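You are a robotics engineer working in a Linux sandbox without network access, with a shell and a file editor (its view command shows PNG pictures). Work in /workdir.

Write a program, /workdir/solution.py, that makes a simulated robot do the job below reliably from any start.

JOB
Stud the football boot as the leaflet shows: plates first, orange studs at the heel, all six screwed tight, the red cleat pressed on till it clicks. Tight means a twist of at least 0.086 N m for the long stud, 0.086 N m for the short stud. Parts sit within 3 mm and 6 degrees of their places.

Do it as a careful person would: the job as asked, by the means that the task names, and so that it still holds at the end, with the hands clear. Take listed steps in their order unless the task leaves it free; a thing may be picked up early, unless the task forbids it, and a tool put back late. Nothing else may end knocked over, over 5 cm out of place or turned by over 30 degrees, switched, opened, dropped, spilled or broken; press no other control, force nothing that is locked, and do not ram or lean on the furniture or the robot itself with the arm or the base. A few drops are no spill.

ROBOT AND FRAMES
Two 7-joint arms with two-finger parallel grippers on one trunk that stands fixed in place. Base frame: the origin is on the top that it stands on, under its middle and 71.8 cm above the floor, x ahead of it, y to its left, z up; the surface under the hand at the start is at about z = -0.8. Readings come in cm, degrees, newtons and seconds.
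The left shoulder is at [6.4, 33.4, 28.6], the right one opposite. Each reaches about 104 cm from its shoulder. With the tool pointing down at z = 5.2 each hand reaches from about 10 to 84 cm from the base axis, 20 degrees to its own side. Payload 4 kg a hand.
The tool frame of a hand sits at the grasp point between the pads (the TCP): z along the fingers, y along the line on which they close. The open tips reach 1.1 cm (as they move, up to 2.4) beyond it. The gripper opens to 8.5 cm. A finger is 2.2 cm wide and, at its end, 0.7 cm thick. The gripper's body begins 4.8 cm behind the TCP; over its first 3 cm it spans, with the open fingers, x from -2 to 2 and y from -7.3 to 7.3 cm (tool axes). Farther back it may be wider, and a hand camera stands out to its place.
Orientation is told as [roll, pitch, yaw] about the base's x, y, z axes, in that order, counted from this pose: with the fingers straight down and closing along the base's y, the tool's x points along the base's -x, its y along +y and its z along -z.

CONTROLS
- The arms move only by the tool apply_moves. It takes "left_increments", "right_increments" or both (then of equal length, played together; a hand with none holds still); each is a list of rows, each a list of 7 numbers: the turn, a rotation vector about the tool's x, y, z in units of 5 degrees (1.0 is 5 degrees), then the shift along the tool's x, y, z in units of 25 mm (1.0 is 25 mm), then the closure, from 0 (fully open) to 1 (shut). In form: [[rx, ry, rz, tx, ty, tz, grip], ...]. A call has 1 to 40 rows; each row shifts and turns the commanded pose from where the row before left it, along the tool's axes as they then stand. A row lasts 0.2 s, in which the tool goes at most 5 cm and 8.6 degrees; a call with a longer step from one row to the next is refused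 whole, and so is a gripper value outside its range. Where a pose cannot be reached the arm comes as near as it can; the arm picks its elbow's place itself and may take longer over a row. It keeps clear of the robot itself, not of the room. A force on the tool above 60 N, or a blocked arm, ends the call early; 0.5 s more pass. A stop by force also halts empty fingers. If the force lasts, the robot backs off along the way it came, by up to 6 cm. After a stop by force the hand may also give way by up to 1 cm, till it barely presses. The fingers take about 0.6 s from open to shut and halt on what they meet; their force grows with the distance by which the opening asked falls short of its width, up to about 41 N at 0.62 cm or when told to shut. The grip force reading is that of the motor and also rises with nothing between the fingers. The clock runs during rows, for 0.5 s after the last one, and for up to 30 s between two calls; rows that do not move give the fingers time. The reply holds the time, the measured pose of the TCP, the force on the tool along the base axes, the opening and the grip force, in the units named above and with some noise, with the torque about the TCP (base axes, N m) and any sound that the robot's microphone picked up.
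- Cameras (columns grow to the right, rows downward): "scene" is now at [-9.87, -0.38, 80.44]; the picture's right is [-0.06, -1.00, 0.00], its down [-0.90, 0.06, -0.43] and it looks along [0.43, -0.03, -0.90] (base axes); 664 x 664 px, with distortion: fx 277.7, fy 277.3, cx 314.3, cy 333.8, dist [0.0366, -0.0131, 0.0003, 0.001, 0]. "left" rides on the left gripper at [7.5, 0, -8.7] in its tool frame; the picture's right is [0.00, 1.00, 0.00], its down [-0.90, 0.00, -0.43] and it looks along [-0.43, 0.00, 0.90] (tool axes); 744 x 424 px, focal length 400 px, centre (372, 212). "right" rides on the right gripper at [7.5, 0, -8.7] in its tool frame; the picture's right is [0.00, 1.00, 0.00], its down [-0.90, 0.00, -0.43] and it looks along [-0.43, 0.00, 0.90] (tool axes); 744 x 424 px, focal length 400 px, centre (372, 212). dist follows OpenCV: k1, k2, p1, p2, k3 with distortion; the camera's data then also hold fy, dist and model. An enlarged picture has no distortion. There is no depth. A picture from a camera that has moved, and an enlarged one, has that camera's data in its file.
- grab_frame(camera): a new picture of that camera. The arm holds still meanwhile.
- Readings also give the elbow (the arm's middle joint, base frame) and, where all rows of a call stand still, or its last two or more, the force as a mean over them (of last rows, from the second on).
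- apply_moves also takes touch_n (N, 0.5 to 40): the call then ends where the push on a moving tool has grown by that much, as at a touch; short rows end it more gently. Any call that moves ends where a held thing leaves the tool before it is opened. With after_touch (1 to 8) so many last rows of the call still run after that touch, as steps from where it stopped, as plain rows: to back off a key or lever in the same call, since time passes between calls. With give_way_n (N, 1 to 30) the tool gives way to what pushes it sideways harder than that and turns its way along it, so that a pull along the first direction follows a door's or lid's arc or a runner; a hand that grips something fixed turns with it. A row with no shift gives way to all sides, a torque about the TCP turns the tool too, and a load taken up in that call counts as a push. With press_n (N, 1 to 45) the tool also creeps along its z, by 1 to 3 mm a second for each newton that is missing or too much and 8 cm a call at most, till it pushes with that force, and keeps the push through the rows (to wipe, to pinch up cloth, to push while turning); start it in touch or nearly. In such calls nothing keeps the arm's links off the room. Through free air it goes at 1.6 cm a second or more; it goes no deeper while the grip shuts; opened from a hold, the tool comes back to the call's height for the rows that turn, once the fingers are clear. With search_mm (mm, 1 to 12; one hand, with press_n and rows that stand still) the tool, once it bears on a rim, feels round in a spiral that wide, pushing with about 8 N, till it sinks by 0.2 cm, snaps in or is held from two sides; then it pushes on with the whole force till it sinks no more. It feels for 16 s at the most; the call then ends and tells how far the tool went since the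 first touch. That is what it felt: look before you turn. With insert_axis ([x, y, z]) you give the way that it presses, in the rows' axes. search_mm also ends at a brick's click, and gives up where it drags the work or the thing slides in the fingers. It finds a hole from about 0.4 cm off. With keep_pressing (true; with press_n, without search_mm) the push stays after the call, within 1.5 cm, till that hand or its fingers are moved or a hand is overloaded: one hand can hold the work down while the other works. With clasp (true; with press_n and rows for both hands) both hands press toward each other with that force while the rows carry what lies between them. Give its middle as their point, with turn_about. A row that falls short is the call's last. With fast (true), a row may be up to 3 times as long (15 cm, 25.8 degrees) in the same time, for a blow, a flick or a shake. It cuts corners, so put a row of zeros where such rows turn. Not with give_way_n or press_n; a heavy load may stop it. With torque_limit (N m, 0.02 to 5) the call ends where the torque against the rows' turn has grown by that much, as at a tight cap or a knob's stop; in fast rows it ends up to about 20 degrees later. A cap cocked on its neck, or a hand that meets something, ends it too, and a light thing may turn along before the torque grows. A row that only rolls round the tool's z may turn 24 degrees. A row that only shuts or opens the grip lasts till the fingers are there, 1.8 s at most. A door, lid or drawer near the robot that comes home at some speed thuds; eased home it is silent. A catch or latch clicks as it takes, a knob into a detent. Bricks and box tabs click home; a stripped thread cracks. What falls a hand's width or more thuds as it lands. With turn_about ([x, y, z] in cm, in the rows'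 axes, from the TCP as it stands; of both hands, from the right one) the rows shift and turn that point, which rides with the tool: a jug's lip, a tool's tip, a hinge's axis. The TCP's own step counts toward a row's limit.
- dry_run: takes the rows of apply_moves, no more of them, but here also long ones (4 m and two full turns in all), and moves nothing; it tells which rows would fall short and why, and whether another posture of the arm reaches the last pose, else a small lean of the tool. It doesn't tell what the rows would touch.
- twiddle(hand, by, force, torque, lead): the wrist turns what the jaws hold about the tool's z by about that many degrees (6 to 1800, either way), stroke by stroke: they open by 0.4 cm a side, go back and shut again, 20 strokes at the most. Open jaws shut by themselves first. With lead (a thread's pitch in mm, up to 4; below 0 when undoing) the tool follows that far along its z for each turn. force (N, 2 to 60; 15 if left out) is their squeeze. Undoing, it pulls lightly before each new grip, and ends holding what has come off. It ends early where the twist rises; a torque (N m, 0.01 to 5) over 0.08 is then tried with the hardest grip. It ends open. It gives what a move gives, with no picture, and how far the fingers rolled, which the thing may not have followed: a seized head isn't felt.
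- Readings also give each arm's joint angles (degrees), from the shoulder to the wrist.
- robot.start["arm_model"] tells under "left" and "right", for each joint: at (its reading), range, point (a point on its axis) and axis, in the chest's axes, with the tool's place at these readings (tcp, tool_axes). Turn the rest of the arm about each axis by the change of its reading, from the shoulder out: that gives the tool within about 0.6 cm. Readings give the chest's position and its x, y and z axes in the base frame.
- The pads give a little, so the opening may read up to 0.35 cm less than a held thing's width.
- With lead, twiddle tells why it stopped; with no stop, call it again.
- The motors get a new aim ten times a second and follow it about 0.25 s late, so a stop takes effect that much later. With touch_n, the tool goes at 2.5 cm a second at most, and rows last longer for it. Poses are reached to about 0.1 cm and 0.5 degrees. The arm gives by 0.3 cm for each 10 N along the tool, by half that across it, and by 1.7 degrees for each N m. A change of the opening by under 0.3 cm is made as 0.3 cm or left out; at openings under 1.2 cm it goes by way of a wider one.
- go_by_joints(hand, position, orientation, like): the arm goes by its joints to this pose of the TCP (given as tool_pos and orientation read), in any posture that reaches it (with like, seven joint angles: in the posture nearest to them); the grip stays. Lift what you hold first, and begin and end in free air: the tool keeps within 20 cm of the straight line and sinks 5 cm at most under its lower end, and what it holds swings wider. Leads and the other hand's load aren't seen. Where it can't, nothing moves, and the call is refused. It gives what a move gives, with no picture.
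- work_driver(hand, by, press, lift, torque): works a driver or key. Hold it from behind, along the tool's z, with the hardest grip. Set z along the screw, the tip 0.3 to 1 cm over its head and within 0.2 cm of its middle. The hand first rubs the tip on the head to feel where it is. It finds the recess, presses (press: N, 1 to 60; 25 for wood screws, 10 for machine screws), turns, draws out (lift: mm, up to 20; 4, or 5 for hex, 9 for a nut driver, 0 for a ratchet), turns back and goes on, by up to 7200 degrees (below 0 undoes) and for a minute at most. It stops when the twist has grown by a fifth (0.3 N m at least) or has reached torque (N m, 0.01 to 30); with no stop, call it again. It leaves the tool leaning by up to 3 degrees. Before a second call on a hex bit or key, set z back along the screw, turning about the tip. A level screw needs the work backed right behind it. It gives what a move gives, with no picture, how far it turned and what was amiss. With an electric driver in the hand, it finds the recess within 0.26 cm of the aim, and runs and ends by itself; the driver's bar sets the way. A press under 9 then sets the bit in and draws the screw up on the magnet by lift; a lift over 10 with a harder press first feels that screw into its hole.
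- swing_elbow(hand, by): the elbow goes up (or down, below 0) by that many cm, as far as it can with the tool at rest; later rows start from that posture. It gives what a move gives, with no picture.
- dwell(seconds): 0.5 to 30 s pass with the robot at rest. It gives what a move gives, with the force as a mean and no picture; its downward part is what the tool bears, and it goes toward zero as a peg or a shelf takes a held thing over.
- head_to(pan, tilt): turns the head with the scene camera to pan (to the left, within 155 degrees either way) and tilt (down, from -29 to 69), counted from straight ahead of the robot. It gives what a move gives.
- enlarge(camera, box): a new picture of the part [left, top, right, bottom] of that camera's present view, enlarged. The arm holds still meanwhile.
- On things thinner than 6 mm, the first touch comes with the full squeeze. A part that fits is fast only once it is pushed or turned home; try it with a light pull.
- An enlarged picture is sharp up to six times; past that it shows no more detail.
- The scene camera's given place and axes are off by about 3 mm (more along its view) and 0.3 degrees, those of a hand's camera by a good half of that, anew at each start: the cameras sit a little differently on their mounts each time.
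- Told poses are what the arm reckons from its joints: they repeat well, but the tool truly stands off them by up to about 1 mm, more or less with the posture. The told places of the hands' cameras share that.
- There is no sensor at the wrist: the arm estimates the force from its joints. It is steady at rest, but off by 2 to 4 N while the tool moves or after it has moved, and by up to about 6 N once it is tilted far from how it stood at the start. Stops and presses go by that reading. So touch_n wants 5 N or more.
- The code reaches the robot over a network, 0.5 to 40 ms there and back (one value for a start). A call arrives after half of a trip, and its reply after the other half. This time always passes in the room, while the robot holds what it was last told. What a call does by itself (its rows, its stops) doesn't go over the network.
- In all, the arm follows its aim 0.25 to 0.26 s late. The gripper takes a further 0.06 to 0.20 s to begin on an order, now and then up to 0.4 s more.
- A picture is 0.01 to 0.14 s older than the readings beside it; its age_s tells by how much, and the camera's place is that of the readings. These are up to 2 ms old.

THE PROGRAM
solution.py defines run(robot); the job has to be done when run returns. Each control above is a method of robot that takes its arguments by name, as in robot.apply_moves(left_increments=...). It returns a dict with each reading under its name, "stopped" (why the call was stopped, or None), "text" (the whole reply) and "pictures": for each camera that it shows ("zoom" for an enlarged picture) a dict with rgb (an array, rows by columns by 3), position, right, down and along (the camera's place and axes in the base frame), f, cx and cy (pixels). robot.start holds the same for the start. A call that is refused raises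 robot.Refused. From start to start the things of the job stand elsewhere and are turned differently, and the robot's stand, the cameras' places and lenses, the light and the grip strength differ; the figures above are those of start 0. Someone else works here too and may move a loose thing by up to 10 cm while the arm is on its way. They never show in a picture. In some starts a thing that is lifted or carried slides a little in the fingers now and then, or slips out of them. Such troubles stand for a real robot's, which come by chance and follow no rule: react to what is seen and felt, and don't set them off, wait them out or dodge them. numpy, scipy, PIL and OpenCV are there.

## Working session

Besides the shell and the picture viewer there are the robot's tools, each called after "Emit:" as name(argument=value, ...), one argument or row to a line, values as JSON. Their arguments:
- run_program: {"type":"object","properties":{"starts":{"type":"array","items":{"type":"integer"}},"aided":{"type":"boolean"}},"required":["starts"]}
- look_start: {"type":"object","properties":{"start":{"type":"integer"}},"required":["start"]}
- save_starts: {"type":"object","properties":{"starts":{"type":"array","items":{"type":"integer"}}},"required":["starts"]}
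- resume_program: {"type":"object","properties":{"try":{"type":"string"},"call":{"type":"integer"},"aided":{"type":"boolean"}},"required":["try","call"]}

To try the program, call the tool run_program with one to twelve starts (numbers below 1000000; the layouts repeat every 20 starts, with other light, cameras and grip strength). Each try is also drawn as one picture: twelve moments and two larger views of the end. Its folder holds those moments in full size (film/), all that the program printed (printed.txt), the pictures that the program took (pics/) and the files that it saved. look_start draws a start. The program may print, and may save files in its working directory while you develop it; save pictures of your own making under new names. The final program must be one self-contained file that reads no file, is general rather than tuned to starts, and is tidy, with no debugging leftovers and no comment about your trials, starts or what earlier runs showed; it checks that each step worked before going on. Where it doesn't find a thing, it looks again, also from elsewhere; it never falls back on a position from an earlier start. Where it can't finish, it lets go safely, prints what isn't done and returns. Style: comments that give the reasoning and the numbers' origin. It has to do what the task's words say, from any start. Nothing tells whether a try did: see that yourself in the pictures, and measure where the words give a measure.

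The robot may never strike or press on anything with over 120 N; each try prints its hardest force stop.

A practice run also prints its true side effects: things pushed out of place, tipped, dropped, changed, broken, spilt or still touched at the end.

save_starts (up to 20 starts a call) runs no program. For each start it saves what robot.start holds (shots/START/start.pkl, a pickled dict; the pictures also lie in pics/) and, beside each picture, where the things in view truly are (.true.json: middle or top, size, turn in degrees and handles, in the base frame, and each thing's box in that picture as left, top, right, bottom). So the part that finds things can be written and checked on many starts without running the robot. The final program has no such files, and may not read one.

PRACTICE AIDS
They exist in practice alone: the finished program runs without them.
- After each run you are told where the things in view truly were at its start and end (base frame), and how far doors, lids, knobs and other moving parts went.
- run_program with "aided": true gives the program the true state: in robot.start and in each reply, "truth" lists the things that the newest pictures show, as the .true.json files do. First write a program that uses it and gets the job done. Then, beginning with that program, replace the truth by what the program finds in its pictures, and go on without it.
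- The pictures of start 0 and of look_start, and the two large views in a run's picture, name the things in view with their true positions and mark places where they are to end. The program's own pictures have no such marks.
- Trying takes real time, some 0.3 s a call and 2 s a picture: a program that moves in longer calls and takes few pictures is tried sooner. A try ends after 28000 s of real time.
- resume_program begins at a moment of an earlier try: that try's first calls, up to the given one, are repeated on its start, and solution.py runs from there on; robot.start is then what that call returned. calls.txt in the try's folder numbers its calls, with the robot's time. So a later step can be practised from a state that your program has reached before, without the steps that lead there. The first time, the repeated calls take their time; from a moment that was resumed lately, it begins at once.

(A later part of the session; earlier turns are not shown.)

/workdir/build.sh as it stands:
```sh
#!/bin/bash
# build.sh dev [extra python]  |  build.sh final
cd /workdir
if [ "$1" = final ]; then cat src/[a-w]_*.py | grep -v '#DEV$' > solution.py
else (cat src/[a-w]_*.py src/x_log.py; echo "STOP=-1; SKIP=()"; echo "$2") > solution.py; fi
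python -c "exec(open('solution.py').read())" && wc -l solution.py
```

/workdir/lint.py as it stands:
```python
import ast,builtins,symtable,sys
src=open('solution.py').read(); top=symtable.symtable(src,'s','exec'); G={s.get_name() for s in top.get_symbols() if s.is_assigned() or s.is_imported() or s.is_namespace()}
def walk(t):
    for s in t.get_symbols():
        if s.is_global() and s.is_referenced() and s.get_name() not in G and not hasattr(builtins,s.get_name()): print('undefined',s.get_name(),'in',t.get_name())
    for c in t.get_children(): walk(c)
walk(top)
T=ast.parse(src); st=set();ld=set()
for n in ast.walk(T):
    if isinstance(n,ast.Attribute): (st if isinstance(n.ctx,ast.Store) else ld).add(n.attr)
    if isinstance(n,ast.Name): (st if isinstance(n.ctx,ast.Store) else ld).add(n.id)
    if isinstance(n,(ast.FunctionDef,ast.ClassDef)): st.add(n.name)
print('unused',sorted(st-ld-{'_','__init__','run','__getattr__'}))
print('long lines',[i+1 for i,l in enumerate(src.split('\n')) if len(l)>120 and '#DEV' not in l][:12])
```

Emit:
run_program(
  starts=[710,900,853,902,843,913,891,837,903,817,889,838],
  aided=true,
)

```text
start 710: the program ran to its end; ended at 890 s after 479 calls; force stops 0; side effects: none; picture: runs/066_start710/film.png
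truly, at the start (base frame, cm): football boot middle [24.0, -3.9, 7.9], turned -86.0 degrees; black stud plate middle [25.3, 15.0, 2.3], turned -86.0 degrees; blue stud plate middle [29.8, 23.3, 2.3], turned -86.0 degrees; green stud plate middle [19.8, 22.6, 2.3], turned -86.0 degrees; long stud middle [25.3, -37.7, 1.6], turned 149.0 degrees; long stud middle [37.6, -24.4, 1.6], turned -151.0 degrees; short stud middle [22.2, -29.3, 1.3], turned -86.0 degrees; short stud middle [35.4, -33.4, 1.3], turned 153.0 degrees; short stud middle [20.9, -21.6, 1.3], turned 29.0 degrees; short stud middle [27.1, -30.2, 1.3], turned -175.0 degrees; centre cleat middle [37.1, -28.9, 1.4], turned 169.0 degrees; football boot leaflet middle [51.1, -31.6, 13.0], turned -86.0 degrees; right insole middle [59.0, 11.8, 0.4], turned 10.0 degrees; left insole middle [58.5, 12.7, 0.0], turned 12.0 degrees; sticker middle [34.1, -1.0, -0.2], turned -77.0 degrees; insole ball middle [67.9, 13.6, 0.4], turned to -0.0 degrees (shut -50.0, open 65.0)
truly, at the end (base frame, cm): football boot middle [24.0, -3.9, 7.9], turned -86.0 degrees; black stud plate middle [23.4, 4.9, 15.3], turned -87.0 degrees; blue stud plate middle [24.1, -7.0, 15.3], turned -86.0 degrees; green stud plate middle [24.5, -12.6, 15.3], turned -86.0 degrees; long stud middle [21.5, 4.8, 16.7], turned 162.0 degrees; long stud middle [25.4, 5.0, 16.7], turned 117.0 degrees; short stud middle [26.6, -12.6, 16.4], turned -108.0 degrees; short stud middle [35.3, -33.8, 1.3], turned 153.0 degrees; short stud middle [20.8, -22.0, 1.3], turned 29.0 degrees; short stud middle [21.5, -7.3, 16.4], turned -177.0 degrees; centre cleat middle [23.9, -2.7, 15.6], turned 81.0 degrees; lamp head middle [63.0, 40.4, 34.1], turned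 to 0.1 degrees (shut 0.0, open 30.0); lamp switch middle [67.9, 42.9, 41.5], turned to 60.0 degrees (shut 0.0, open 60.0)
truly, parts that move: insole ball turns from -50 (shut) to 65 (open) degrees: -0 at the start, -0 to -0 on the way, -0 at the end; lamp head turns from 0 (shut) to 30 (open) degrees: 0.1 at the start, 0.1 to 0.1 on the way, 0.1 at the end; lamp switch turns from 0 (shut) to 60 (open) degrees: 60 at the start, 60 to 60 on the way, 60 at the end; left desk drawer slides from 0 (shut) to 260 (open) mm: 0 at the start, 0 to 0 on the way, 0 at the end; right desk drawer slides from 0 (shut) to 260 (open) mm: 0 at the start, 0 to 0 on the way, 0 at the end
T: red cleat did not go on;clock 890.1 real 1333 cpu 72

start 900: the program ran to its end; ended at 914 s after 491 calls; force stops 0; side effects: none; picture: runs/066_start900/film.png
truly, at the start (base frame, cm): football boot middle [24.5, 0.4, 7.3], turned -93.0 degrees; black stud plate middle [27.9, 19.8, 1.8], turned -85.0 degrees; blue stud plate middle [32.1, 28.2, 1.8], turned -85.0 degrees; green stud plate middle [22.2, 27.3, 1.8], turned -85.0 degrees; long stud middle [31.8, -38.3, 0.3], turned -147.0 degrees; long stud middle [39.3, -16.7, 1.1], turned 30.0 degrees; short stud middle [29.5, -23.5, 0.8], turned 149.0 degrees; short stud middle [38.2, -29.5, 0.8], turned -85.0 degrees; short stud middle [25.2, -18.6, 0.8], turned -85.0 degrees; short stud middle [33.1, -22.3, 0.8], turned -43.0 degrees; centre cleat middle [38.9, -25.7, 0.9], turned 40.0 degrees; football boot leaflet middle [55.2, -23.8, 12.5], turned -85.0 degrees; boot stud board middle [31.7, -24.1, -0.3], turned -85.0 degrees; sticker middle [37.0, 4.0, -0.7], turned -75.0 degrees; right insole middle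 [61.6, 17.4, -0.1], turned 11.0 degrees; left insole middle [61.1, 18.3, -0.5], turned 13.0 degrees
truly, at the end (base frame, cm): football boot middle [24.5, 0.4, 7.3], turned -93.0 degrees; black stud plate middle [24.9, 9.1, 14.8], turned -93.0 degrees; blue stud plate middle [24.3, -2.8, 14.8], turned -93.0 degrees; green stud plate middle [24.0, -8.4, 14.8], turned -93.0 degrees; long stud middle [26.9, 9.1, 16.1], turned -137.0 degrees; long stud middle [23.0, 9.3, 16.1], turned 107.0 degrees; short stud middle [26.2, -8.5, 15.9], turned 109.0 degrees; short stud middle [38.2, -29.5, 0.8], turned -85.0 degrees; short stud middle [25.2, -18.6, 0.8], turned -85.0 degrees; short stud middle [21.7, -2.7, 15.9], turned -70.0 degrees; centre cleat middle [24.6, 1.6, 15.1], turned -35.0 degrees; lamp head middle [65.0, 46.0, 33.6], turned to 0.1 degrees (shut 0.0, open 30.0); lamp switch middle [69.8, 48.6, 40.9], turned to 60.0 degrees (shut 0.0, open 60.0)
truly, parts that move: lamp head turns from 0 (shut) to 30 (open) degrees: 0.1 at the start, 0.1 to 0.1 on the way, 0.1 at the end; lamp switch turns from 0 (shut) to 60 (open) degrees: 60 at the start, 60 to 60 on the way, 60 at the end; right desk drawer slides from 0 (shut) to 260 (open) mm: 0 at the start, 0 to 0 on the way, 0 at the end; left desk drawer slides from 0 (shut) to 260 (open) mm: 0 at the start, 0 to 0 on the way, 0 at the end
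T: long stud is no longer ;T: short stud did not go on;clock 914.4 real 1408 cpu 94

start 853: the program ran to its end; ended at 823 s after 456 calls; force stops 0; side effects: none; picture: runs/066_start853/film.png
truly, at the start (base frame, cm): football boot middle [24.9, -3.6, 7.4], turned -84.0 degrees; black stud plate middle [25.4, 14.5, 1.9], turned -85.0 degrees; blue stud plate middle [29.7, 22.9, 1.9], turned -85.0 degrees; green stud plate middle [19.7, 22.0, 1.9], turned -85.0 degrees; long stud middle [27.7, -35.6, 1.2], turned -125.0 degrees; long stud middle [38.3, -22.1, 1.2], turned 98.0 degrees; short stud middle [23.5, -29.9, 0.9], turned -85.0 degrees; short stud middle [37.3, -38.0, 0.9], turned -49.0 degrees; short stud middle [23.0, -23.9, 0.9], turned -85.0 degrees; short stud middle [32.9, -32.1, 0.9], turned -22.0 degrees; centre cleat middle [39.4, -28.9, 1.0], turned 146.0 degrees; football boot leaflet middle [52.1, -26.7, 12.6], turned -85.0 degrees; right insole middle [59.2, 12.3, 0.0], turned 12.0 degrees; left insole middle [58.7, 13.1, -0.4], turned 14.0 degrees; yellow toothbrush middle [47.5, 22.8, 0.1], turned 11.0 degrees; lamp head middle [62.4, 40.9, 33.7], turned to 0.1 degrees (shut 0.0, open 30.0)
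truly, at the end (base frame, cm): football boot middle [24.9, -3.6, 7.4], turned -84.0 degrees; black stud plate middle [23.9, 5.1, 14.9], turned -84.0 degrees; blue stud plate middle [25.3, -6.7, 14.9], turned -84.0 degrees; green stud plate middle [25.8, -12.4, 14.9], turned -84.0 degrees; long stud middle [22.0, 4.9, 16.2], turned -151.0 degrees; long stud middle [25.9, 5.3, 16.2], turned -7.0 degrees; short stud middle [27.9, -12.2, 16.0], turned -85.0 degrees; short stud middle [37.3, -38.0, 0.9], turned -49.0 degrees; short stud middle [23.0, -23.9, 0.9], turned -85.0 degrees; short stud middle [22.6, -7.1, 16.0], turned -40.0 degrees; centre cleat middle [24.8, -2.4, 15.2], turned -62.0 degrees; lamp head middle [62.4, 40.9, 33.7], turned to 0.1 degrees (shut 0.0, open 30.0); lamp switch middle [67.3, 43.5, 41.0], turned to 60.0 degrees (shut 0.0, open 60.0)
truly, parts that move: lamp head turns from 0 (shut) to 30 (open) degrees: 0.1 at the start, 0.1 to 0.1 on the way, 0.1 at the end; lamp switch turns from 0 (shut) to 60 (open) degrees: 60 at the start, 60 to 60 on the way, 60 at the end; left desk drawer slides from 0 (shut) to 260 (open) mm: 0 at the start, 0 to 0 on the way, 0 at the end; right desk drawer slides from 0 (shut) to 260 (open) mm: 0 at the start, 0 to 0 on the way, 0 at the end
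T:  missed short stud;clock 823.2 real 1269 cpu 72

start 902: the program ran to its end; ended at 818 s after 440 calls; force stops 0; side effects: none; picture: runs/066_start902/film.png
truly, at the start (base frame, cm): football boot middle [27.5, 6.1, 7.1], turned -103.0 degrees; black stud plate middle [33.0, 24.8, 1.6], turned -97.0 degrees; blue stud plate middle [39.0, 32.1, 1.6], turned -97.0 degrees; green stud plate middle [29.0, 33.3, 1.6], turned -97.0 degrees; long stud middle [19.0, -30.8, 0.1], turned -142.0 degrees; long stud middle [32.9, -12.9, 0.9], turned -61.0 degrees; short stud middle [22.8, -20.8, 0.6], turned -175.0 degrees; short stud middle [35.2, -28.4, 0.6], turned 54.0 degrees; short stud middle [24.0, -16.3, 0.6], turned -22.0 degrees; short stud middle [29.9, -20.0, 0.6], turned 40.0 degrees; centre cleat middle [33.6, -19.7, 0.7], turned -97.0 degrees; football boot leaflet middle [50.2, -21.7, 12.3], turned -99.0 degrees; sticker middle [38.7, 7.4, -0.9], turned -87.0 degrees; boot stud board middle [27.7, -18.9, -0.5], turned -97.0 degrees
truly, at the end (base frame, cm): football boot middle [27.5, 6.1, 7.1], turned -103.0 degrees; black stud plate middle [29.6, 14.7, 14.6], turned -104.0 degrees; blue stud plate middle [26.7, 3.1, 14.6], turned -104.0 degrees; green stud plate middle [25.4, -2.3, 14.6], turned -103.0 degrees; long stud middle [31.4, 14.2, 15.9], turned -144.0 degrees; long stud middle [27.7, 15.1, 15.9], turned -82.0 degrees; short stud middle [22.8, -20.8, 0.6], turned -175.0 degrees; short stud middle [35.2, -28.4, 0.6], turned 54.0 degrees; short stud middle [27.5, -2.9, 15.7], turned -68.0 degrees; short stud middle [24.1, 3.7, 15.7], turned 2.0 degrees; centre cleat middle [27.8, 7.3, 14.9], turned -127.0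 degrees
truly, parts that move: right desk drawer slides from 0 (shut) to 260 (open) mm: 0 at the start, 0 to 0 on the way, 0 at the end; lamp head turns from 0 (shut) to 30 (open) degrees: 0.1 at the start, 0.1 to 0.1 on the way, 0.1 at the end; left desk drawer slides from 0 (shut) to 260 (open) mm: 0 at the start, 0 to 0 on the way, 0 at the end
clock 818.1 real 1169 cpu 70

start 843: the program ran to its end; ended at 808 s after 438 calls; force stops 1, the hardest at 60 N; side effects: none; picture: runs/066_start843/film.png
truly, at the start (base frame, cm): football boot middle [20.4, 4.6, 7.3], turned -92.0 degrees; black stud plate middle [23.4, 22.9, 1.7], turned -88.0 degrees; blue stud plate middle [28.2, 31.0, 1.7], turned -88.0 degrees; green stud plate middle [18.2, 30.7, 1.7], turned -88.0 degrees; long stud middle [21.6, -30.5, 1.0], turned 52.0 degrees; long stud middle [30.6, -14.9, 1.0], turned -88.0 degrees; short stud middle [23.2, -25.3, 0.7], turned 136.0 degrees; short stud middle [30.3, -30.2, 0.7], turned -159.0 degrees; short stud middle [21.5, -14.7, 0.7], turned -14.0 degrees; short stud middle [26.1, -20.2, 0.7], turned -146.0 degrees; centre cleat middle [33.8, -20.5, 0.8], turned -77.0 degrees; football boot leaflet middle [47.4, -18.1, 12.4], turned -90.0 degrees; right insole middle [57.0, 18.6, -0.2], turned 8.0 degrees; left insole middle [56.5, 19.5, -0.6], turned 10.0 degrees; insole ball middle [66.0, 20.0, -0.2], turned to -0.0 degrees (shut -50.0, open 65.0); insole ball middle [65.5, 20.9, -0.6], turned to -0.0 degrees (shut -50.0, open 65.0)
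truly, at the end (base frame, cm): football boot middle [20.4, 4.6, 7.3], turned -92.0 degrees; black stud plate middle [20.7, 13.3, 14.7], turned -92.0 degrees; blue stud plate middle [20.1, 1.4, 14.7], turned -92.0 degrees; green stud plate middle [20.0, -4.2, 14.7], turned -92.0 degrees; long stud middle [22.6, 13.3, 16.1], turned 64.0 degrees; long stud middle [18.7, 13.5, 16.1], turned -120.0 degrees; short stud middle [22.1, -4.3, 15.8], turned 111.0 degrees; short stud middle [30.4, -30.8, 0.7], turned -158.0 degrees; short stud middle [21.2, -15.5, 0.7], turned -12.0 degrees; short stud middle [17.5, 1.5, 15.8], turned 178.0 degrees; centre cleat middle [20.4, 5.8, 15.0], turned -170.0 degrees; lamp head middle [62.0, 47.0, 33.5], turned to 0.1 degrees (shut 0.0, open 30.0); lamp switch middle [67.0, 49.3, 40.9], turned to 60.0 degrees (shut 0.0, open 60.0)
truly, parts that move: insole ball turns from -50 (shut) to 65 (open) degrees: -0 at the start, -0 to -0 on the way, -0 at the end; insole ball turns from -50 (shut) to 65 (open) degrees: -0 at the start, -0 to -0 on the way, -0 at the end; lamp head turns from 0 (shut) to 30 (open) degrees: 0.1 at the start, 0.1 to 0.1 on the way, 0.1 at the end; lamp switch turns from 0 (shut) to 60 (open) degrees: 60 at the start, 60 to 60 on the way, 60 at the end; left desk drawer slides from 0 (shut) to 260 (open) mm: 0 at the start, 0 to 0 on the way, 0 at the end; right desk drawer slides from 0 (shut) to 260 (open) mm: 0 at the start, 0 to 0 on the way, 0 at the end
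clock 807.9 real 1163 cpu 70

start 913: the program ran to its end; ended at 796 s after 438 calls; force stops 0; side effects: none; picture: runs/066_start913/film.png
truly, at the start (base frame, cm): football boot middle [24.9, -3.6, 7.3], turned -84.0 degrees; black stud plate middle [25.4, 14.5, 1.7], turned -85.0 degrees; blue stud plate middle [29.7, 22.9, 1.7], turned -85.0 degrees; green stud plate middle [19.7, 22.0, 1.7], turned -85.0 degrees; long stud middle [27.7, -35.6, 1.0], turned -125.0 degrees; long stud middle [38.3, -22.1, 1.0], turned 98.0 degrees; short stud middle [23.5, -29.9, 0.7], turned -85.0 degrees; short stud middle [37.3, -38.0, 0.7], turned -49.0 degrees; short stud middle [23.0, -23.9, 0.7], turned -85.0 degrees; short stud middle [32.9, -32.1, 0.7], turned -22.0 degrees; centre cleat middle [39.4, -28.9, 0.8], turned 146.0 degrees; football boot leaflet middle [52.1, -26.7, 12.4], turned -85.0 degrees; sticker middle [34.6, -1.2, -0.8], turned -75.0 degrees; boot stud board middle [29.5, -29.3, -0.4], turned -85.0 degrees; right insole middle [59.2, 12.3, -0.2], turned 12.0 degrees; left insole middle [58.7, 13.1, -0.6], turned 14.0 degrees
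truly, at the end (base frame, cm): football boot middle [24.9, -3.7, 7.3], turned -84.0 degrees; black stud plate middle [23.9, 5.0, 14.7], turned -83.0 degrees; blue stud plate middle [25.2, -6.9, 14.7], turned -84.0 degrees; green stud plate middle [26.0, -12.5, 14.7], turned -83.0 degrees; long stud middle [22.0, 4.9, 16.1], turned -131.0 degrees; long stud middle [25.9, 5.3, 16.1], turned 34.0 degrees; short stud middle [28.0, -12.2, 15.8], turned -86.0 degrees; short stud middle [37.5, -38.2, 0.7], turned -48.0 degrees; short stud middle [22.8, -24.5, 0.7], turned -83.0 degrees; short stud middle [22.6, -7.2, 15.8], turned -15.0 degrees; centre cleat middle [24.8, -2.5, 15.0], turned -2.0 degrees; lamp head middle [62.4, 40.9, 33.5], turned to 0.1 degrees (shut 0.0, open 30.0); lamp switch middle [67.3, 43.5, 40.9], turned to 60.0 degrees (shut 0.0, open 60.0)
truly, parts that move: lamp head turns from 0 (shut) to 30 (open) degrees: 0.1 at the start, 0.1 to 0.1 on the way, 0.1 at the end; lamp switch turns from 0 (shut) to 60 (open) degrees: 60 at the start, 60 to 60 on the way, 60 at the end; left desk drawer slides from 0 (shut) to 260 (open) mm: 0 at the start, 0 to 0 on the way, 0 at the end; right desk drawer slides from 0 (shut) to 260 (open) mm: 0 at the start, 0 to 0 on the way, 0 at the end
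clock 796.3 real 1207 cpu 71

start 891: the program ran to its end; ended at 1147 s after 599 calls; force stops 0; side effects: none; picture: runs/066_start891/film.png
truly, at the start (base frame, cm): football boot middle [26.0, 7.2, 7.1], turned -97.0 degrees; black stud plate middle [29.4, 26.5, 1.6], turned -92.0 degrees; blue stud plate middle [34.6, 34.4, 1.6], turned -92.0 degrees; green stud plate middle [24.6, 34.6, 1.6], turned -92.0 degrees; long stud middle [19.4, -30.8, -0.1], turned -74.0 degrees; long stud middle [39.9, -10.5, -0.1], turned -88.0 degrees; short stud middle [22.2, -17.3, 0.6], turned -92.0 degrees; short stud middle [36.5, -22.6, 0.6], turned -48.0 degrees; short stud middle [21.4, -13.8, 0.6], turned 16.0 degrees; short stud middle [28.4, -20.6, 0.6], turned 168.0 degrees; centre cleat middle [33.1, -16.3, 0.7], turned 87.0 degrees; football boot leaflet middle [51.2, -17.2, 12.3], turned -93.0 degrees; sticker middle [36.6, 9.8, -0.9], turned -82.0 degrees; boot stud board middle [28.2, -17.5, -0.5], turned -92.0 degrees; stud plate board middle [29.5, 30.5, 0.1], turned -92.0 degrees
truly, at the end (base frame, cm): football boot middle [26.0, 7.2, 7.1], turned -97.0 degrees; black stud plate middle [27.1, 15.9, 14.6], turned -97.0 degrees; blue stud plate middle [25.5, 3.9, 14.6], turned -97.0 degrees; green stud plate middle [25.0, -1.6, 14.6], turned -97.0 degrees; long stud middle [29.0, 15.7, 15.9], turned 16.0 degrees; long stud middle [25.1, 16.1, 15.9], turned 106.0 degrees; short stud middle [27.0, -1.8, 15.7], turned -6.0 degrees; short stud middle [36.6, -22.7, 0.6], turned -48.0 degrees; short stud middle [21.5, -13.9, 0.6], turned 16.0 degrees; short stud middle [22.9, 4.3, 15.7], turned 128.0 degrees; centre cleat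 middle [26.1, 8.4, 14.9], turned 49.0 degrees; lamp head middle [69.2, 48.4, 33.4], turned to 0.1 degrees (shut 0.0, open 30.0); lamp switch middle [74.3, 50.4, 40.7], turned to 60.0 degrees (shut 0.0, open 60.0)
truly, parts that move: lamp head turns from 0 (shut) to 30 (open) degrees: 0.1 at the start, 0.1 to 0.1 on the way, 0.1 at the end; lamp switch turns from 0 (shut) to 60 (open) degrees: 60 at the start, 60 to 60 on the way, 60 at the end; left desk drawer slides from 0 (shut) to 260 (open) mm: 0 at the start, 0 to 0 on the way, 0 at the end; right desk drawer slides from 0 (shut) to 260 (open) mm: 0 at the start, 0 to 0 on the way, 0 at the end
T: long stud is no longer ;clock 1146.7 real 1648 cpu 93

start 837: the program ran to its end; ended at 1373 s after 714 calls; force stops 0; side effects: none; picture: runs/066_start837/film.png
truly, at the start (base frame, cm): football boot middle [22.7, -2.2, 7.2], turned -91.0 degrees; black stud plate middle [25.5, 15.8, 1.6], turned -88.0 degrees; blue stud plate middle [30.2, 23.9, 1.6], turned -88.0 degrees; green stud plate middle [20.3, 23.7, 1.6], turned -88.0 degrees; long stud middle [22.9, -45.4, 0.1], turned 35.0 degrees; long stud middle [34.5, -20.4, 0.9], turned -122.0 degrees; short stud middle [20.7, -28.4, 0.6], turned -88.0 degrees; short stud middle [33.9, -37.3, 0.6], turned 39.0 degrees; short stud middle [21.0, -24.3, 0.6], turned 85.0 degrees; short stud middle [26.7, -28.2, 0.6], turned -88.0 degrees; centre cleat middle [32.8, -32.1, 0.7], turned 70.0 degrees; football boot leaflet middle [48.6, -26.4, 12.3], turned -88.0 degrees; right insole middle [59.1, 11.4, -0.3], turned 8.0 degrees; left insole middle [58.6, 12.3, -0.7], turned 10.0 degrees; insole ball middle [68.0, 12.9, -0.3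], turned to -0.0 degrees (shut -50.0, open 65.0); insole ball middle [67.5, 13.7, -0.7], turned to -0.0 degrees (shut -50.0, open 65.0)
truly, at the end (base frame, cm): football boot middle [22.7, -2.2, 7.2], turned -91.0 degrees; black stud plate middle [22.8, 6.5, 14.6], turned -91.0 degrees; blue stud plate middle [22.7, -5.5, 14.6], turned -90.0 degrees; green stud plate middle [22.7, -11.1, 14.6], turned -91.0 degrees; long stud middle [24.8, 6.5, 16.0], turned 108.0 degrees; long stud middle [20.9, 6.6, 16.0], turned -113.0 degrees; short stud middle [24.7, -11.1, 15.7], turned -94.0 degrees; short stud middle [33.9, -37.3, 0.6], turned 39.0 degrees; short stud middle [21.0, -24.4, 0.6], turned 85.0 degrees; short stud middle [20.0, -5.4, 15.7], turned -112.0 degrees; centre cleat middle [22.7, -1.1, 14.9], turned 127.0 degrees; lamp head middle [64.1, 39.8, 33.4], turned to 0.1 degrees (shut 0.0, open 30.0); lamp switch middle [69.1, 42.1, 40.8], turned to 60.0 degrees (shut 0.0, open 60.0)
truly, parts that move: insole ball turns from -50 (shut) to 65 (open) degrees: -0 at the start, -0 to -0 on the way, -0 at the end; insole ball turns from -50 (shut) to 65 (open) degrees: -0 at the start, -0 to -0 on the way, -0 at the end; lamp head turns from 0 (shut) to 30 (open) degrees: 0.1 at the start, 0.1 to 0.1 on the way, 0.1 at the end; lamp switch turns from 0 (shut) to 60 (open) degrees: 60 at the start, 60 to 60 on the way, 60 at the end; left desk drawer slides from 0 (shut) to 260 (open) mm: 0 at the start, 0 to 0 on the way, 0 at the end; right desk drawer slides from 0 (shut) to 260 (open) mm: 0 at the start, 0 to 0 on the way, 0 at the end
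T: long stud has slipped in ;T:  missed long stud;T: long stud has slipped in ;clock 1372.7 real 1908 cpu 124

start 903: the program ran to its end; ended at 1022 s after 538 calls; force stops 0; side effects: none; picture: runs/066_start903/film.png
truly, at the start (base frame, cm): football boot middle [20.4, 4.6, 7.8], turned -92.0 degrees; black stud plate middle [23.4, 22.9, 2.3], turned -88.0 degrees; blue stud plate middle [28.2, 31.0, 2.3], turned -88.0 degrees; green stud plate middle [18.2, 30.7, 2.3], turned -88.0 degrees; long stud middle [21.6, -30.5, 1.5], turned 52.0 degrees; long stud middle [30.6, -14.9, 1.5], turned -88.0 degrees; short stud middle [23.2, -25.3, 1.3], turned 136.0 degrees; short stud middle [30.3, -30.2, 1.3], turned -159.0 degrees; short stud middle [21.5, -14.7, 1.3], turned -14.0 degrees; short stud middle [26.1, -20.2, 1.3], turned -146.0 degrees; centre cleat middle [33.8, -20.5, 1.3], turned -77.0 degrees; football boot leaflet middle [47.4, -18.1, 13.0], turned -90.0 degrees; sticker middle [31.6, 6.6, -0.2], turned -79.0 degrees; boot stud board middle [24.8, -21.1, 0.1], turned -88.0 degrees
truly, at the end (base frame, cm): football boot middle [20.4, 4.6, 7.8], turned -92.0 degrees; black stud plate middle [20.7, 13.3, 15.3], turned -92.0 degrees; blue stud plate middle [20.2, 1.5, 15.3], turned -92.0 degrees; green stud plate middle [20.1, -4.1, 15.3], turned -92.0 degrees; long stud middle [22.7, 13.3, 16.6], turned 64.0 degrees; long stud middle [18.8, 13.5, 16.6], turned -114.0 degrees; short stud middle [18.3, -26.9, 1.3], turned 137.0 degrees; short stud middle [30.3, -30.0, 1.3], turned -158.0 degrees; short stud middle [22.1, -4.3, 16.4], turned 20.0 degrees; short stud middle [17.5, 1.5, 16.4], turned 179.0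 degrees; centre cleat middle [20.4, 5.8, 15.6], turned -172.0 degrees; lamp head middle [62.0, 47.0, 34.1], turned to 0.1 degrees (shut 0.0, open 30.0); lamp switch middle [67.0, 49.3, 41.4], turned to 60.0 degrees (shut 0.0, open 60.0)
truly, parts that move: lamp head turns from 0 (shut) to 30 (open) degrees: 0.1 at the start, 0.1 to 0.1 on the way, 0.1 at the end; lamp switch turns from 0 (shut) to 60 (open) degrees: 60 at the start, 60 to 60 on the way, 60 at the end; left desk drawer slides from 0 (shut) to 260 (open) mm: 0 at the start, 0 to 0 on the way, 0 at the end; right desk drawer slides from 0 (shut) to 260 (open) mm: 0 at the start, 0 to 0 on the way, 0 at the end
T: blue  did not go on;T: short stud is no longer ;T: short stud did not go on;clock 1022.5 real 1519 cpu 84

start 817: the program ran to its end; ended at 797 s after 440 calls; force stops 0; side effects: none; picture: runs/066_start817/film.png
truly, at the start (base frame, cm): football boot middle [22.7, -2.2, 7.4], turned -91.0 degrees; black stud plate middle [25.5, 15.8, 1.9], turned -88.0 degrees; blue stud plate middle [30.3, 23.9, 1.9], turned -88.0 degrees; green stud plate middle [20.3, 23.6, 1.9], turned -88.0 degrees; long stud middle [22.9, -45.4, 0.4], turned 35.0 degrees; long stud middle [34.5, -20.4, 1.2], turned -122.0 degrees; short stud middle [20.7, -28.4, 0.9], turned -88.0 degrees; short stud middle [33.9, -37.3, 0.9], turned 39.0 degrees; short stud middle [21.0, -24.4, 0.9], turned 85.0 degrees; short stud middle [26.7, -28.2, 0.9], turned -88.0 degrees; centre cleat middle [32.8, -32.1, 1.0], turned 70.0 degrees; football boot leaflet middle [48.6, -26.4, 12.6], turned -88.0 degrees; boot stud board middle [26.7, -28.2, -0.2], turned -88.0 degrees; sticker middle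 [33.6, -0.5, -0.6], turned -79.0 degrees; right insole middle [59.1, 11.4, 0.0], turned 8.0 degrees
truly, at the end (base frame, cm): football boot middle [22.7, -2.2, 7.4], turned -91.0 degrees; black stud plate middle [22.8, 6.5, 14.9], turned -91.0 degrees; blue stud plate middle [22.7, -5.4, 14.9], turned -91.0 degrees; green stud plate middle [22.6, -11.1, 14.9], turned -91.0 degrees; long stud middle [24.8, 6.5, 16.2], turned 68.0 degrees; long stud middle [20.9, 6.6, 16.2], turned 158.0 degrees; short stud middle [24.7, -11.1, 16.0], turned -92.0 degrees; short stud middle [33.9, -37.6, 0.9], turned 39.0 degrees; short stud middle [21.1, -24.6, 0.9], turned 85.0 degrees; short stud middle [20.0, -5.4, 16.0], turned -113.0 degrees; centre cleat middle [22.8, -1.0, 15.2], turned 132.0 degrees; lamp head middle [64.1, 39.8, 33.7], turned to 0.1 degrees (shut 0.0, open 30.0); lamp switch middle [69.1, 42.1, 41.0], turned to 60.0 degrees (shut 0.0, open 60.0)
truly, parts that move: lamp head turns from 0 (shut) to 30 (open) degrees: 0.1 at the start, 0.1 to 0.1 on the way, 0.1 at the end; lamp switch turns from 0 (shut) to 60 (open) degrees: 60 at the start, 60 to 60 on the way, 60 at the end; left desk drawer slides from 0 (shut) to 260 (open) mm: 0 at the start, 0 to 0 on the way, 0 at the end; right desk drawer slides from 0 (shut) to 260 (open) mm: 0 at the start, 0 to 0 on the way, 0 at the end
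clock 796.5 real 1192 cpu 72

start 889: the program ran to its end; ended at 914 s after 495 calls; force stops 0; side effects: none; picture: runs/066_start889/film.png
truly, at the start (base frame, cm): football boot middle [30.5, -0.7, 7.1], turned -90.0 degrees; black stud plate middle [34.0, 18.5, 1.6], turned -93.0 degrees; blue stud plate middle [39.4, 26.2, 1.6], turned -93.0 degrees; green stud plate middle [29.4, 26.7, 1.6], turned -93.0 degrees; long stud middle [25.2, -31.1, 0.8], turned -93.0 degrees; long stud middle [39.7, -20.3, 0.8], turned 25.0 degrees; short stud middle [25.5, -25.1, 0.6], turned -93.0 degrees; short stud middle [35.8, -33.2, 0.6], turned 56.0 degrees; short stud middle [25.1, -16.9, 0.6], turned -130.0 degrees; short stud middle [31.5, -25.5, 0.6], turned -93.0 degrees; centre cleat middle [40.8, -30.1, 0.6], turned 65.0 degrees; football boot leaflet middle [54.0, -30.4, 12.3], turned -95.0 degrees; right insole middle [67.1, 11.3, -0.3], turned 3.0 degrees; left insole middle [66.6, 12.2, -0.7], turned 5.0 degrees; yellow toothbrush middle [56.7, 23.9, -0.2], turned -3.0 degrees; insole ball middle [76.1, 12.0, -0.3], turned to -0.0 degrees (shut -50.0, open 65.0)
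truly, at the end (base frame, cm): football boot middle [30.5, -0.7, 7.1], turned -90.0 degrees; black stud plate middle [30.5, 8.1, 14.6], turned -91.0 degrees; blue stud plate middle [30.5, -4.0, 14.6], turned -91.0 degrees; green stud plate middle [30.3, -9.6, 14.6], turned -90.0 degrees; long stud middle [28.6, 8.1, 15.9], turned -67.0 degrees; long stud middle [32.5, 8.0, 15.9], turned -23.0 degrees; short stud middle [32.5, -9.6, 15.7], turned -113.0 degrees; short stud middle [36.0, -33.3, 0.6], turned 57.0 degrees; short stud middle [25.1, -17.2, 0.6], turned -129.0 degrees; short stud middle [27.8, -3.9, 15.7], turned -113.0 degrees; centre cleat middle [30.5, 0.5, 14.9], turned -82.0 degrees
truly, parts that move: insole ball turns from -50 (shut) to 65 (open) degrees: -0 at the start, -0 to -0 on the way, -0 at the end; lamp head turns from 0 (shut) to 30 (open) degrees: 0.1 at the start, 0.1 to 0.1 on the way, 0.1 at the end; left desk drawer slides from 0 (shut) to 260 (open) mm: 0 at the start, 0 to 0 on the way, 0 at the end; right desk drawer slides from 0 (shut) to 260 (open) mm: 0 at the start, 0 to 0 on the way, 0 at the end
T: green  stands 6.1 mm too high;clock 914.0 real 1335 cpu 88

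start 838: the program ran to its end; ended at 835 s after 451 calls; force stops 0; side effects: none; picture: runs/066_start838/film.png
truly, at the start (base frame, cm): football boot middle [26.3, 7.1, 7.3], turned -90.0 degrees; black stud plate middle [29.4, 25.6, 1.8], turned -92.0 degrees; blue stud plate middle [34.7, 33.4, 1.8], turned -92.0 degrees; green stud plate middle [24.7, 33.7, 1.8], turned -92.0 degrees; long stud middle [23.7, -27.5, 1.1], turned 2.0 degrees; long stud middle [34.2, -12.6, 1.1], turned -92.0 degrees; short stud middle [21.9, -21.7, 0.8], turned 174.0 degrees; short stud middle [37.3, -27.8, 0.8], turned -21.0 degrees; short stud middle [22.2, -12.2, 0.8], turned -92.0 degrees; short stud middle [27.9, -14.0, 0.8], turned 153.0 degrees; centre cleat middle [38.8, -19.2, 0.5], turned 169.0 degrees; football boot leaflet middle [50.8, -18.6, 12.5], turned -92.0 degrees; sticker middle [36.6, 8.8, -0.7], turned -82.0 degrees; right insole middle [62.7, 19.2, -0.1], turned 5.0 degrees; left insole middle [62.2, 20.1, -0.5], turned 6.0 degrees; stud plate board middle [29.6, 29.6, 0.3], turned -92.0 degrees
truly, at the end (base frame, cm): football boot middle [26.3, 7.1, 7.3], turned -89.0 degrees; black stud plate middle [26.1, 15.8, 14.8], turned -89.0 degrees; blue stud plate middle [26.3, 3.9, 14.8], turned -89.0 degrees; green stud plate middle [26.4, -1.8, 14.8], turned -89.0 degrees; long stud middle [28.2, 15.9, 16.1], turned -22.0 degrees; long stud middle [24.3, 15.8, 16.1], turned -133.0 degrees; short stud middle [28.5, -1.7, 15.9], turned 135.0 degrees; short stud middle [37.3, -27.8, 0.8], turned -21.0 degrees; short stud middle [22.2, -12.2, 0.8], turned -92.0 degrees; short stud middle [23.7, 3.8, 15.9], turned 114.0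 degrees; centre cleat middle [26.3, 8.3, 15.1], turned -9.0 degrees; lamp head middle [69.4, 47.2, 33.6], turned to 0.1 degrees (shut 0.0, open 30.0); lamp switch middle [74.6, 49.2, 40.9], turned to 60.0 degrees (shut 0.0, open 60.0)
truly, parts that move: lamp head turns from 0 (shut) to 30 (open) degrees: 0.1 at the start, 0.1 to 0.1 on the way, 0.1 at the end; lamp switch turns from 0 (shut) to 60 (open) degrees: 60 at the start, 60 to 60 on the way, 60 at the end; left desk drawer slides from 0 (shut) to 260 (open) mm: 0 at the start, 0 to 0 on the way, 0 at the end; right desk drawer slides from 0 (shut) to 260 (open) mm: 0 at the start, 0 to 0 on the way, 0 at the end
T: short stud is no longer ;clock 834.6 real 1160 cpu 82
```

```bash
cd /workdir && python t73.py 066 | tail -30; grep -n -i -B3 -A3 "force" runs/066_start843/trace.txt | head -60; ls runs | tail -20
```

```text
meas col >.2/.55 blue plate | 0.92(817@114) 0.92(837@114) 0.92(889@172) med 0.93
meas col >.2/.55 green plate | 0.88(710@65) 0.88(837@65) 0.88(913@62) med 0.90
meas col >.2/.55 long stud | 0.00(837@514) 0.62(891@269) 0.62(891@437) med 0.77
meas col >.2/.55 red cleat | 0.92(902@211) 0.93(900@208) 0.94(710@213) med 0.95
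meas col >.2/.55 short stud | 0.73(838@371) 0.75(889@459) 0.77(902@360) med 0.86
meas edge >.4 black plate | 0.75(902@164) 0.78(838@160) 0.79(837@163) med 0.82
meas edge >.4 blue plate | 0.82(837@114) 0.85(817@114) 0.85(902@116) med 0.86
meas edge >.4 green plate | 0.17(889@120) 0.83(891@66) 0.85(843@65) med 0.87
meas edge >.4 long stud | 0.00(837@514) 0.77(837@386) 0.79(837@523) med 0.89
meas edge >.4 red cleat | 0.79(891@210) 0.80(838@207) 0.81(837@210) med 0.85
meas edge >.4 short stud | 0.85(853@420) 0.87(843@358) 0.87(902@404) med 0.90
near col >.3 black plate | 0.87(710@171) 0.88(843@168) 0.88(853@167) med 0.89
near col >.3 blue plate | 0.91(853@117) 0.92(838@116) 0.92(891@119) med 0.93
near col >.3 green plate | 0.88(902@73) 0.90(889@71) 0.90(903@69) med 0.93
near col >.3 long stud | 0.00(891@308) 0.00(900@268) 0.52(837@467) med 0.84
near col >.3 red cleat | 0.90(891@215) 0.91(900@213) 0.91(902@216) med 0.95
near col >.3 short stud | 0.00(838@361) 0.00(903@448) 0.75(900@373) med 0.92
near edge >.13 black plate | 0.33(903@208) 0.45(889@227) 0.54(817@168) med 0.61
near edge >.13 blue plate | 0.43(903@160) 0.53(903@118) 0.54(853@117) med 0.74
near edge >.13 green plate | 0.16(903@69) 0.40(853@67) 0.46(817@70) med 0.67
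near edge >.13 long stud | 0.00(900@268) 0.01(891@308) 0.21(837@335) med 0.73
near edge >.13 red cleat | 0.32(902@216) 0.35(891@215) 0.59(913@216) med 0.72
near edge >.13 short stud | 0.01(903@448) 0.02(838@361) 0.62(902@365) med 0.79
pin >.45  | 0.61(903@412) 0.62(710@415) 0.63(853@339) med 0.81
straight >.55 black plate | 1.00(837@187) 1.00(891@187) 1.01(817@187) med 1.01
straight >.55 blue plate | 0.99(843@138) 0.99(891@138) 1.00(838@135) med 1.01
straight >.55 green plate | 0.99(838@87) 0.99(843@89) 1.00(710@91) med 1.00
straight >.55 long stud | 0.96(838@336) 1.02(903@376) 1.04(710@336) med 1.14
straight >.55 red cleat | 0.97(903@274) 1.00(817@235) 1.00(900@232) med 1.01
straight >.55 short stud | 0.79(900@393) 0.96(903@422) 0.99(817@385) med 1.04
40-40 101.3 apply l 6  [20.44,9.52,19.75] [0.1,0.0,177.6] F [-0.8,-0.4,0.1] T 0.12 g 8.52 0.1 q [41,5,-18,124,2,51,-58] footb [20.4,4.6,7.3] y-92.0 t0 
41-41 103.0 apply l 2  [20.45,9.52,19.75] [0.1,0.1,177.6] F [-0.8,-0.5,0.0] T 0.12 g 1.32 0.0 q [41,5,-18,124,2,51,-58] footb [20.4,4.6,7.3] y-92.0 t0 
42-42 103.9 apply l 2  [20.46,9.53,17.74] [0.1,0.0,177.6] F [0.3,0.5,-0.1] T 0.03 g 1.32 0.0 q [41,7,-18,127,3,46,-60] footb [20.4,4.6,7.3] y-92.0 t0 
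43:43 110.7 apply l 40 {'touch_n': 5} [20.47,9.55,16.57] [0.0,0.0,177.6] F [-0.2,-1.1,1.0] T 0.1 g 1.32 0.1 q [42,9,-18,128,4,44,-60] footb [20.4,4.6,7.2] y-92.0 t0 ['stopped in row 31 (left hand): the force on the tool passed its limit at 60 N (the readings are from after the stop); the commanded pose is now the measured one']
44-44 112.3 apply l 30 {'touch_n': 5} [20.51,9.5,16.62] [0.1,0.1,177.6] F [-0.8,0.0,-0.4] T 0.2 g 1.32 0.1 q [42,9,-18,128,4,44,-60] footb [20.4,4.6,7.2] y-92.0 t0 ['touch']
45-45 113.5 apply l 3  [20.53,9.55,21.66] [0.1,0.1,177.6] F [-1.3,1.0,0.1] T 0.06 g 1.32 0.0 q [40,3,-18,122,1,55,-57] footb [20.4,4.6,7.3] y-92.0 t0 
46-46 115.0 apply l 2  [20.53,9.55,21.65] [0.1,0.1,177.6] F [-1.3,0.7,0.2] T 0.07 g 8.52 0.0 q [40,3,-18,122,1,55,-57] footb [20.4,4.6,7.3] y-92.0 t0 
065_start822
065_start870
065_start882
065_start884
065_start886
065_start890
065_start894
065_start914
066_start710
066_start817
066_start837
066_start838
066_start843
066_start853
066_start889
066_start891
066_start900
066_start902
066_start903
066_start913
```

```bash
cd /workdir && ./build.sh final && python lint.py; wc solution.py; cp solution.py old/final_067.py; awk 'length>110' solution.py | wc -l
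```

```text
2239 solution.py
unused []
long lines []
  2239  14397 110574 solution.py
44
```

```bash
cd /workdir && grep -n "def touch" -A48 src/c_hand.py | head -120; grep -n "\.touch(" src/*.py; grep -n -i "hardest\|force stop" -r runs/066_start843/*.txt | head
```

```text
src/j_job.py:83:        hand.sole = self.touch(hand, scene.on_boot(ARCH), 1.3, above=1.3)
src/j_job.py:422:        self.touch(hand, self.top_of(site), 0.0, above=0.8)
src/j_job.py:432:        excess = self.touch(hand, self.top_of(site), 0.0, above=1.2) - self.top_of(site)[2]
```

```bash
cd /workdir && sed -n 1,135p src/j_job.py
```

```text
# ---------------------------------------------------------------- the job

HOVER = 2.8     # drawn back this far along the fingers, a part does not hide its post from the hand's camera


class Job:
    def __init__(self, robot):
        self.robot = robot
        self.hands = [Hand(robot, "right"), Hand(robot, "left")]
        self.scene = Scene(robot)
        self.grasp = None       # the grasp in force, if a hand holds a part
        self.failed = []        # the grasps that did not work
        self.vain = []          # (spot, camera's place) of the near looks that found no part
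        self.troubles = Trouble, robot.Refused

    # ------------------------------------------------------------ getting about

    def park(self, but=None):
        for hand in sorted(self.hands, key=lambda hand: hand.aim_p[2]):
            if hand is not but:
                hand.park()

    def go(self, hand, p, R, way=UP):
        """Go to a pose from above. The way across is the lowest clear one, so nothing can fall far."""
        self.park(but=hand)
        obstacles = self.scene.obstacles()
        posture = hand.chain.posture(p, R)
        for z in (9, OVER_BOOT, 25, 28, CRUISE):
            z = max(z, p[2], min(hand.aim_p[2], CRUISE))
            start, end = above(hand.aim_p, max(z, hand.aim_p[2]), hand.way), above(p, z, way)
            goal = hand.chain.lifted(posture, p, R, z, way)
            if goal is not None and obstacles.is_clear(hand.route(start, end, R, goal)):
                break
        else:
            # The way round by the parking place leads over everything.
            if not self.grasp:
                hand.park()
        hand.travel(end, R, goal)
        if p[2] < SOLE_HEIGHT:
            # Down among the things on the table, not all of which are known, the hand goes by feel.
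            if z > OVER_BOOT:
                hand.move(above(p, OVER_BOOT, way), R)
            hand.way = way
            hand.move(p, R, step=0.5, touch_n=15)
        elif np.linalg.norm(hand.aim_p - p) > 0.2:
            hand.move(p, R)
        if np.linalg.norm(hand.p - p) > 0.6:
            raise Trouble(f"the {hand.name} hand was stopped on its way")

    def survey(self):
        self.park()
        self.scene.survey()

    # ------------------------------------------------------------ the boot

    def find_boot(self, hand):
        scene = self.scene
        middle = scene.boot[:3]
        self.go(hand, *looking_at(middle, hand.easy_yaw(middle, scene.boot[3] + 90), CRUISE + 3))
        if not scene.find(hand.look(), SOLE, range(0, 360, 3), 0.5):
            raise Trouble("the boot is not where it was")

    def touch(self, hand, point, opening, above):
        """The height at which the finger tips meet something within `above` cm of a point on the boot."""
        R = down(hand.easy_yaw(point, self.scene.boot[3] + 90))
        self.go(hand, point + (TIP + above + 2) * UP, R)
        hand.set_jaws(opening)
        hand.move(point + (TIP + above) * UP, R)
        if not hand.feel(2 * above):
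            raise Trouble("the fingers met nothing")
        return hand.p[2] - TIP

    def calibrate(self, hand):
        """Feel the sole's height, and learn how the hand's camera truly sits on its mount.

        The posts must come out at the same places from three sides and from higher up.
        """
        TAG[0] = "cal"  #DEV
        scene = self.scene
        self.find_boot(hand)
        hand.sole = self.touch(hand, scene.on_boot(ARCH), 1.3, above=1.3)
        scene.set_sole(hand.sole)
        hand.rise(5)
        hand.set_jaws(WIDE_OPEN)
        pins = Shape(scene.pins(), spacing=0.08)
        marks = np.array([pin.mean(0) for pin in pins.solids])
        views, seen = [], []
        for side, height in ((0, 28), (-100, 10), (0, 10), (100, 10)):
            middle = scene.on_boot(marks.mean(0))
            self.go(hand, *looking_at(middle, hand.easy_yaw(middle) + side, hand.sole + height))
            view = hand.look(middle, 16)
            # As yet the camera may show the boot up to 1.5 cm too near or too far.
            x, share = max((scene.sight_boot(view, lift, 0.5) for lift in np.linspace(-1.5, 1.5, 7)),
                           key=lambda sight: sight[1])
            note("pin", x, x - scene.boot, share)  #DEV
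            if share < 0.4:
                raise Trouble("the boot's posts are not to be made out")
            views.append(view)
            seen.append(view.project(marks @ turn(UP, x[3]).T + x[:3]))
            scene.places[SOLE] = np.r_[x[:2], hand.sole, x[3]]

        def locate(x, view):
            R, eye = view.corrected(x[4:])
            return R.T @ turn(UP, x[3]), R.T @ (x[:3] - eye)

        def misses(x):
            out = [view.pixels(placed([marks], *locate(x, view))[0]) - pixels for view, pixels in zip(views, seen)]
            return np.r_[np.ravel(out), (x - told) / spread]

        # The mount is off by about 0.2 cm, more along the view, and 0.2 degrees.
        told, spread = np.r_[scene.boot, np.zeros(6)], np.array([1, 1, FIXED, 3, 0.2, 0.2, 0.7, 0.2, 0.2, 0.2])
        x = least_squares(misses, told).x
        for shape in (Shape(SOLE.solids[:2] + pins.solids), pins):
            x, shares = fit_edges([(view, shape, locate) for view in views], x, spread, [0.1, 0.07, 0.06, 0.06])
        note("cal", hand.name, x, shares)  #DEV
        if not shares.min() > 0.35:
            raise Trouble("the pictures of the boot do not agree")
        scene.places[SOLE], hand.mount = x[:4], x[4:]
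        hand.white = scene.white_in(views[0])

    def prepare(self):
        scene = self.scene
        self.survey()
        by_head, view = scene.boot[:3], scene.views[0]
        for hand in self.hands:
            if not hand.mount.any():
                self.calibrate(hand)
        error = scene.boot[:3] - view.on_level(view.project(by_head), scene.boot[2])
        note("head error", error, scene.white, [h.white for h in self.hands])  #DEV
        if np.linalg.norm(error) < 2:
            scene.mount[:3] += error @ view.R

    # ------------------------------------------------------------ fetching a part
```

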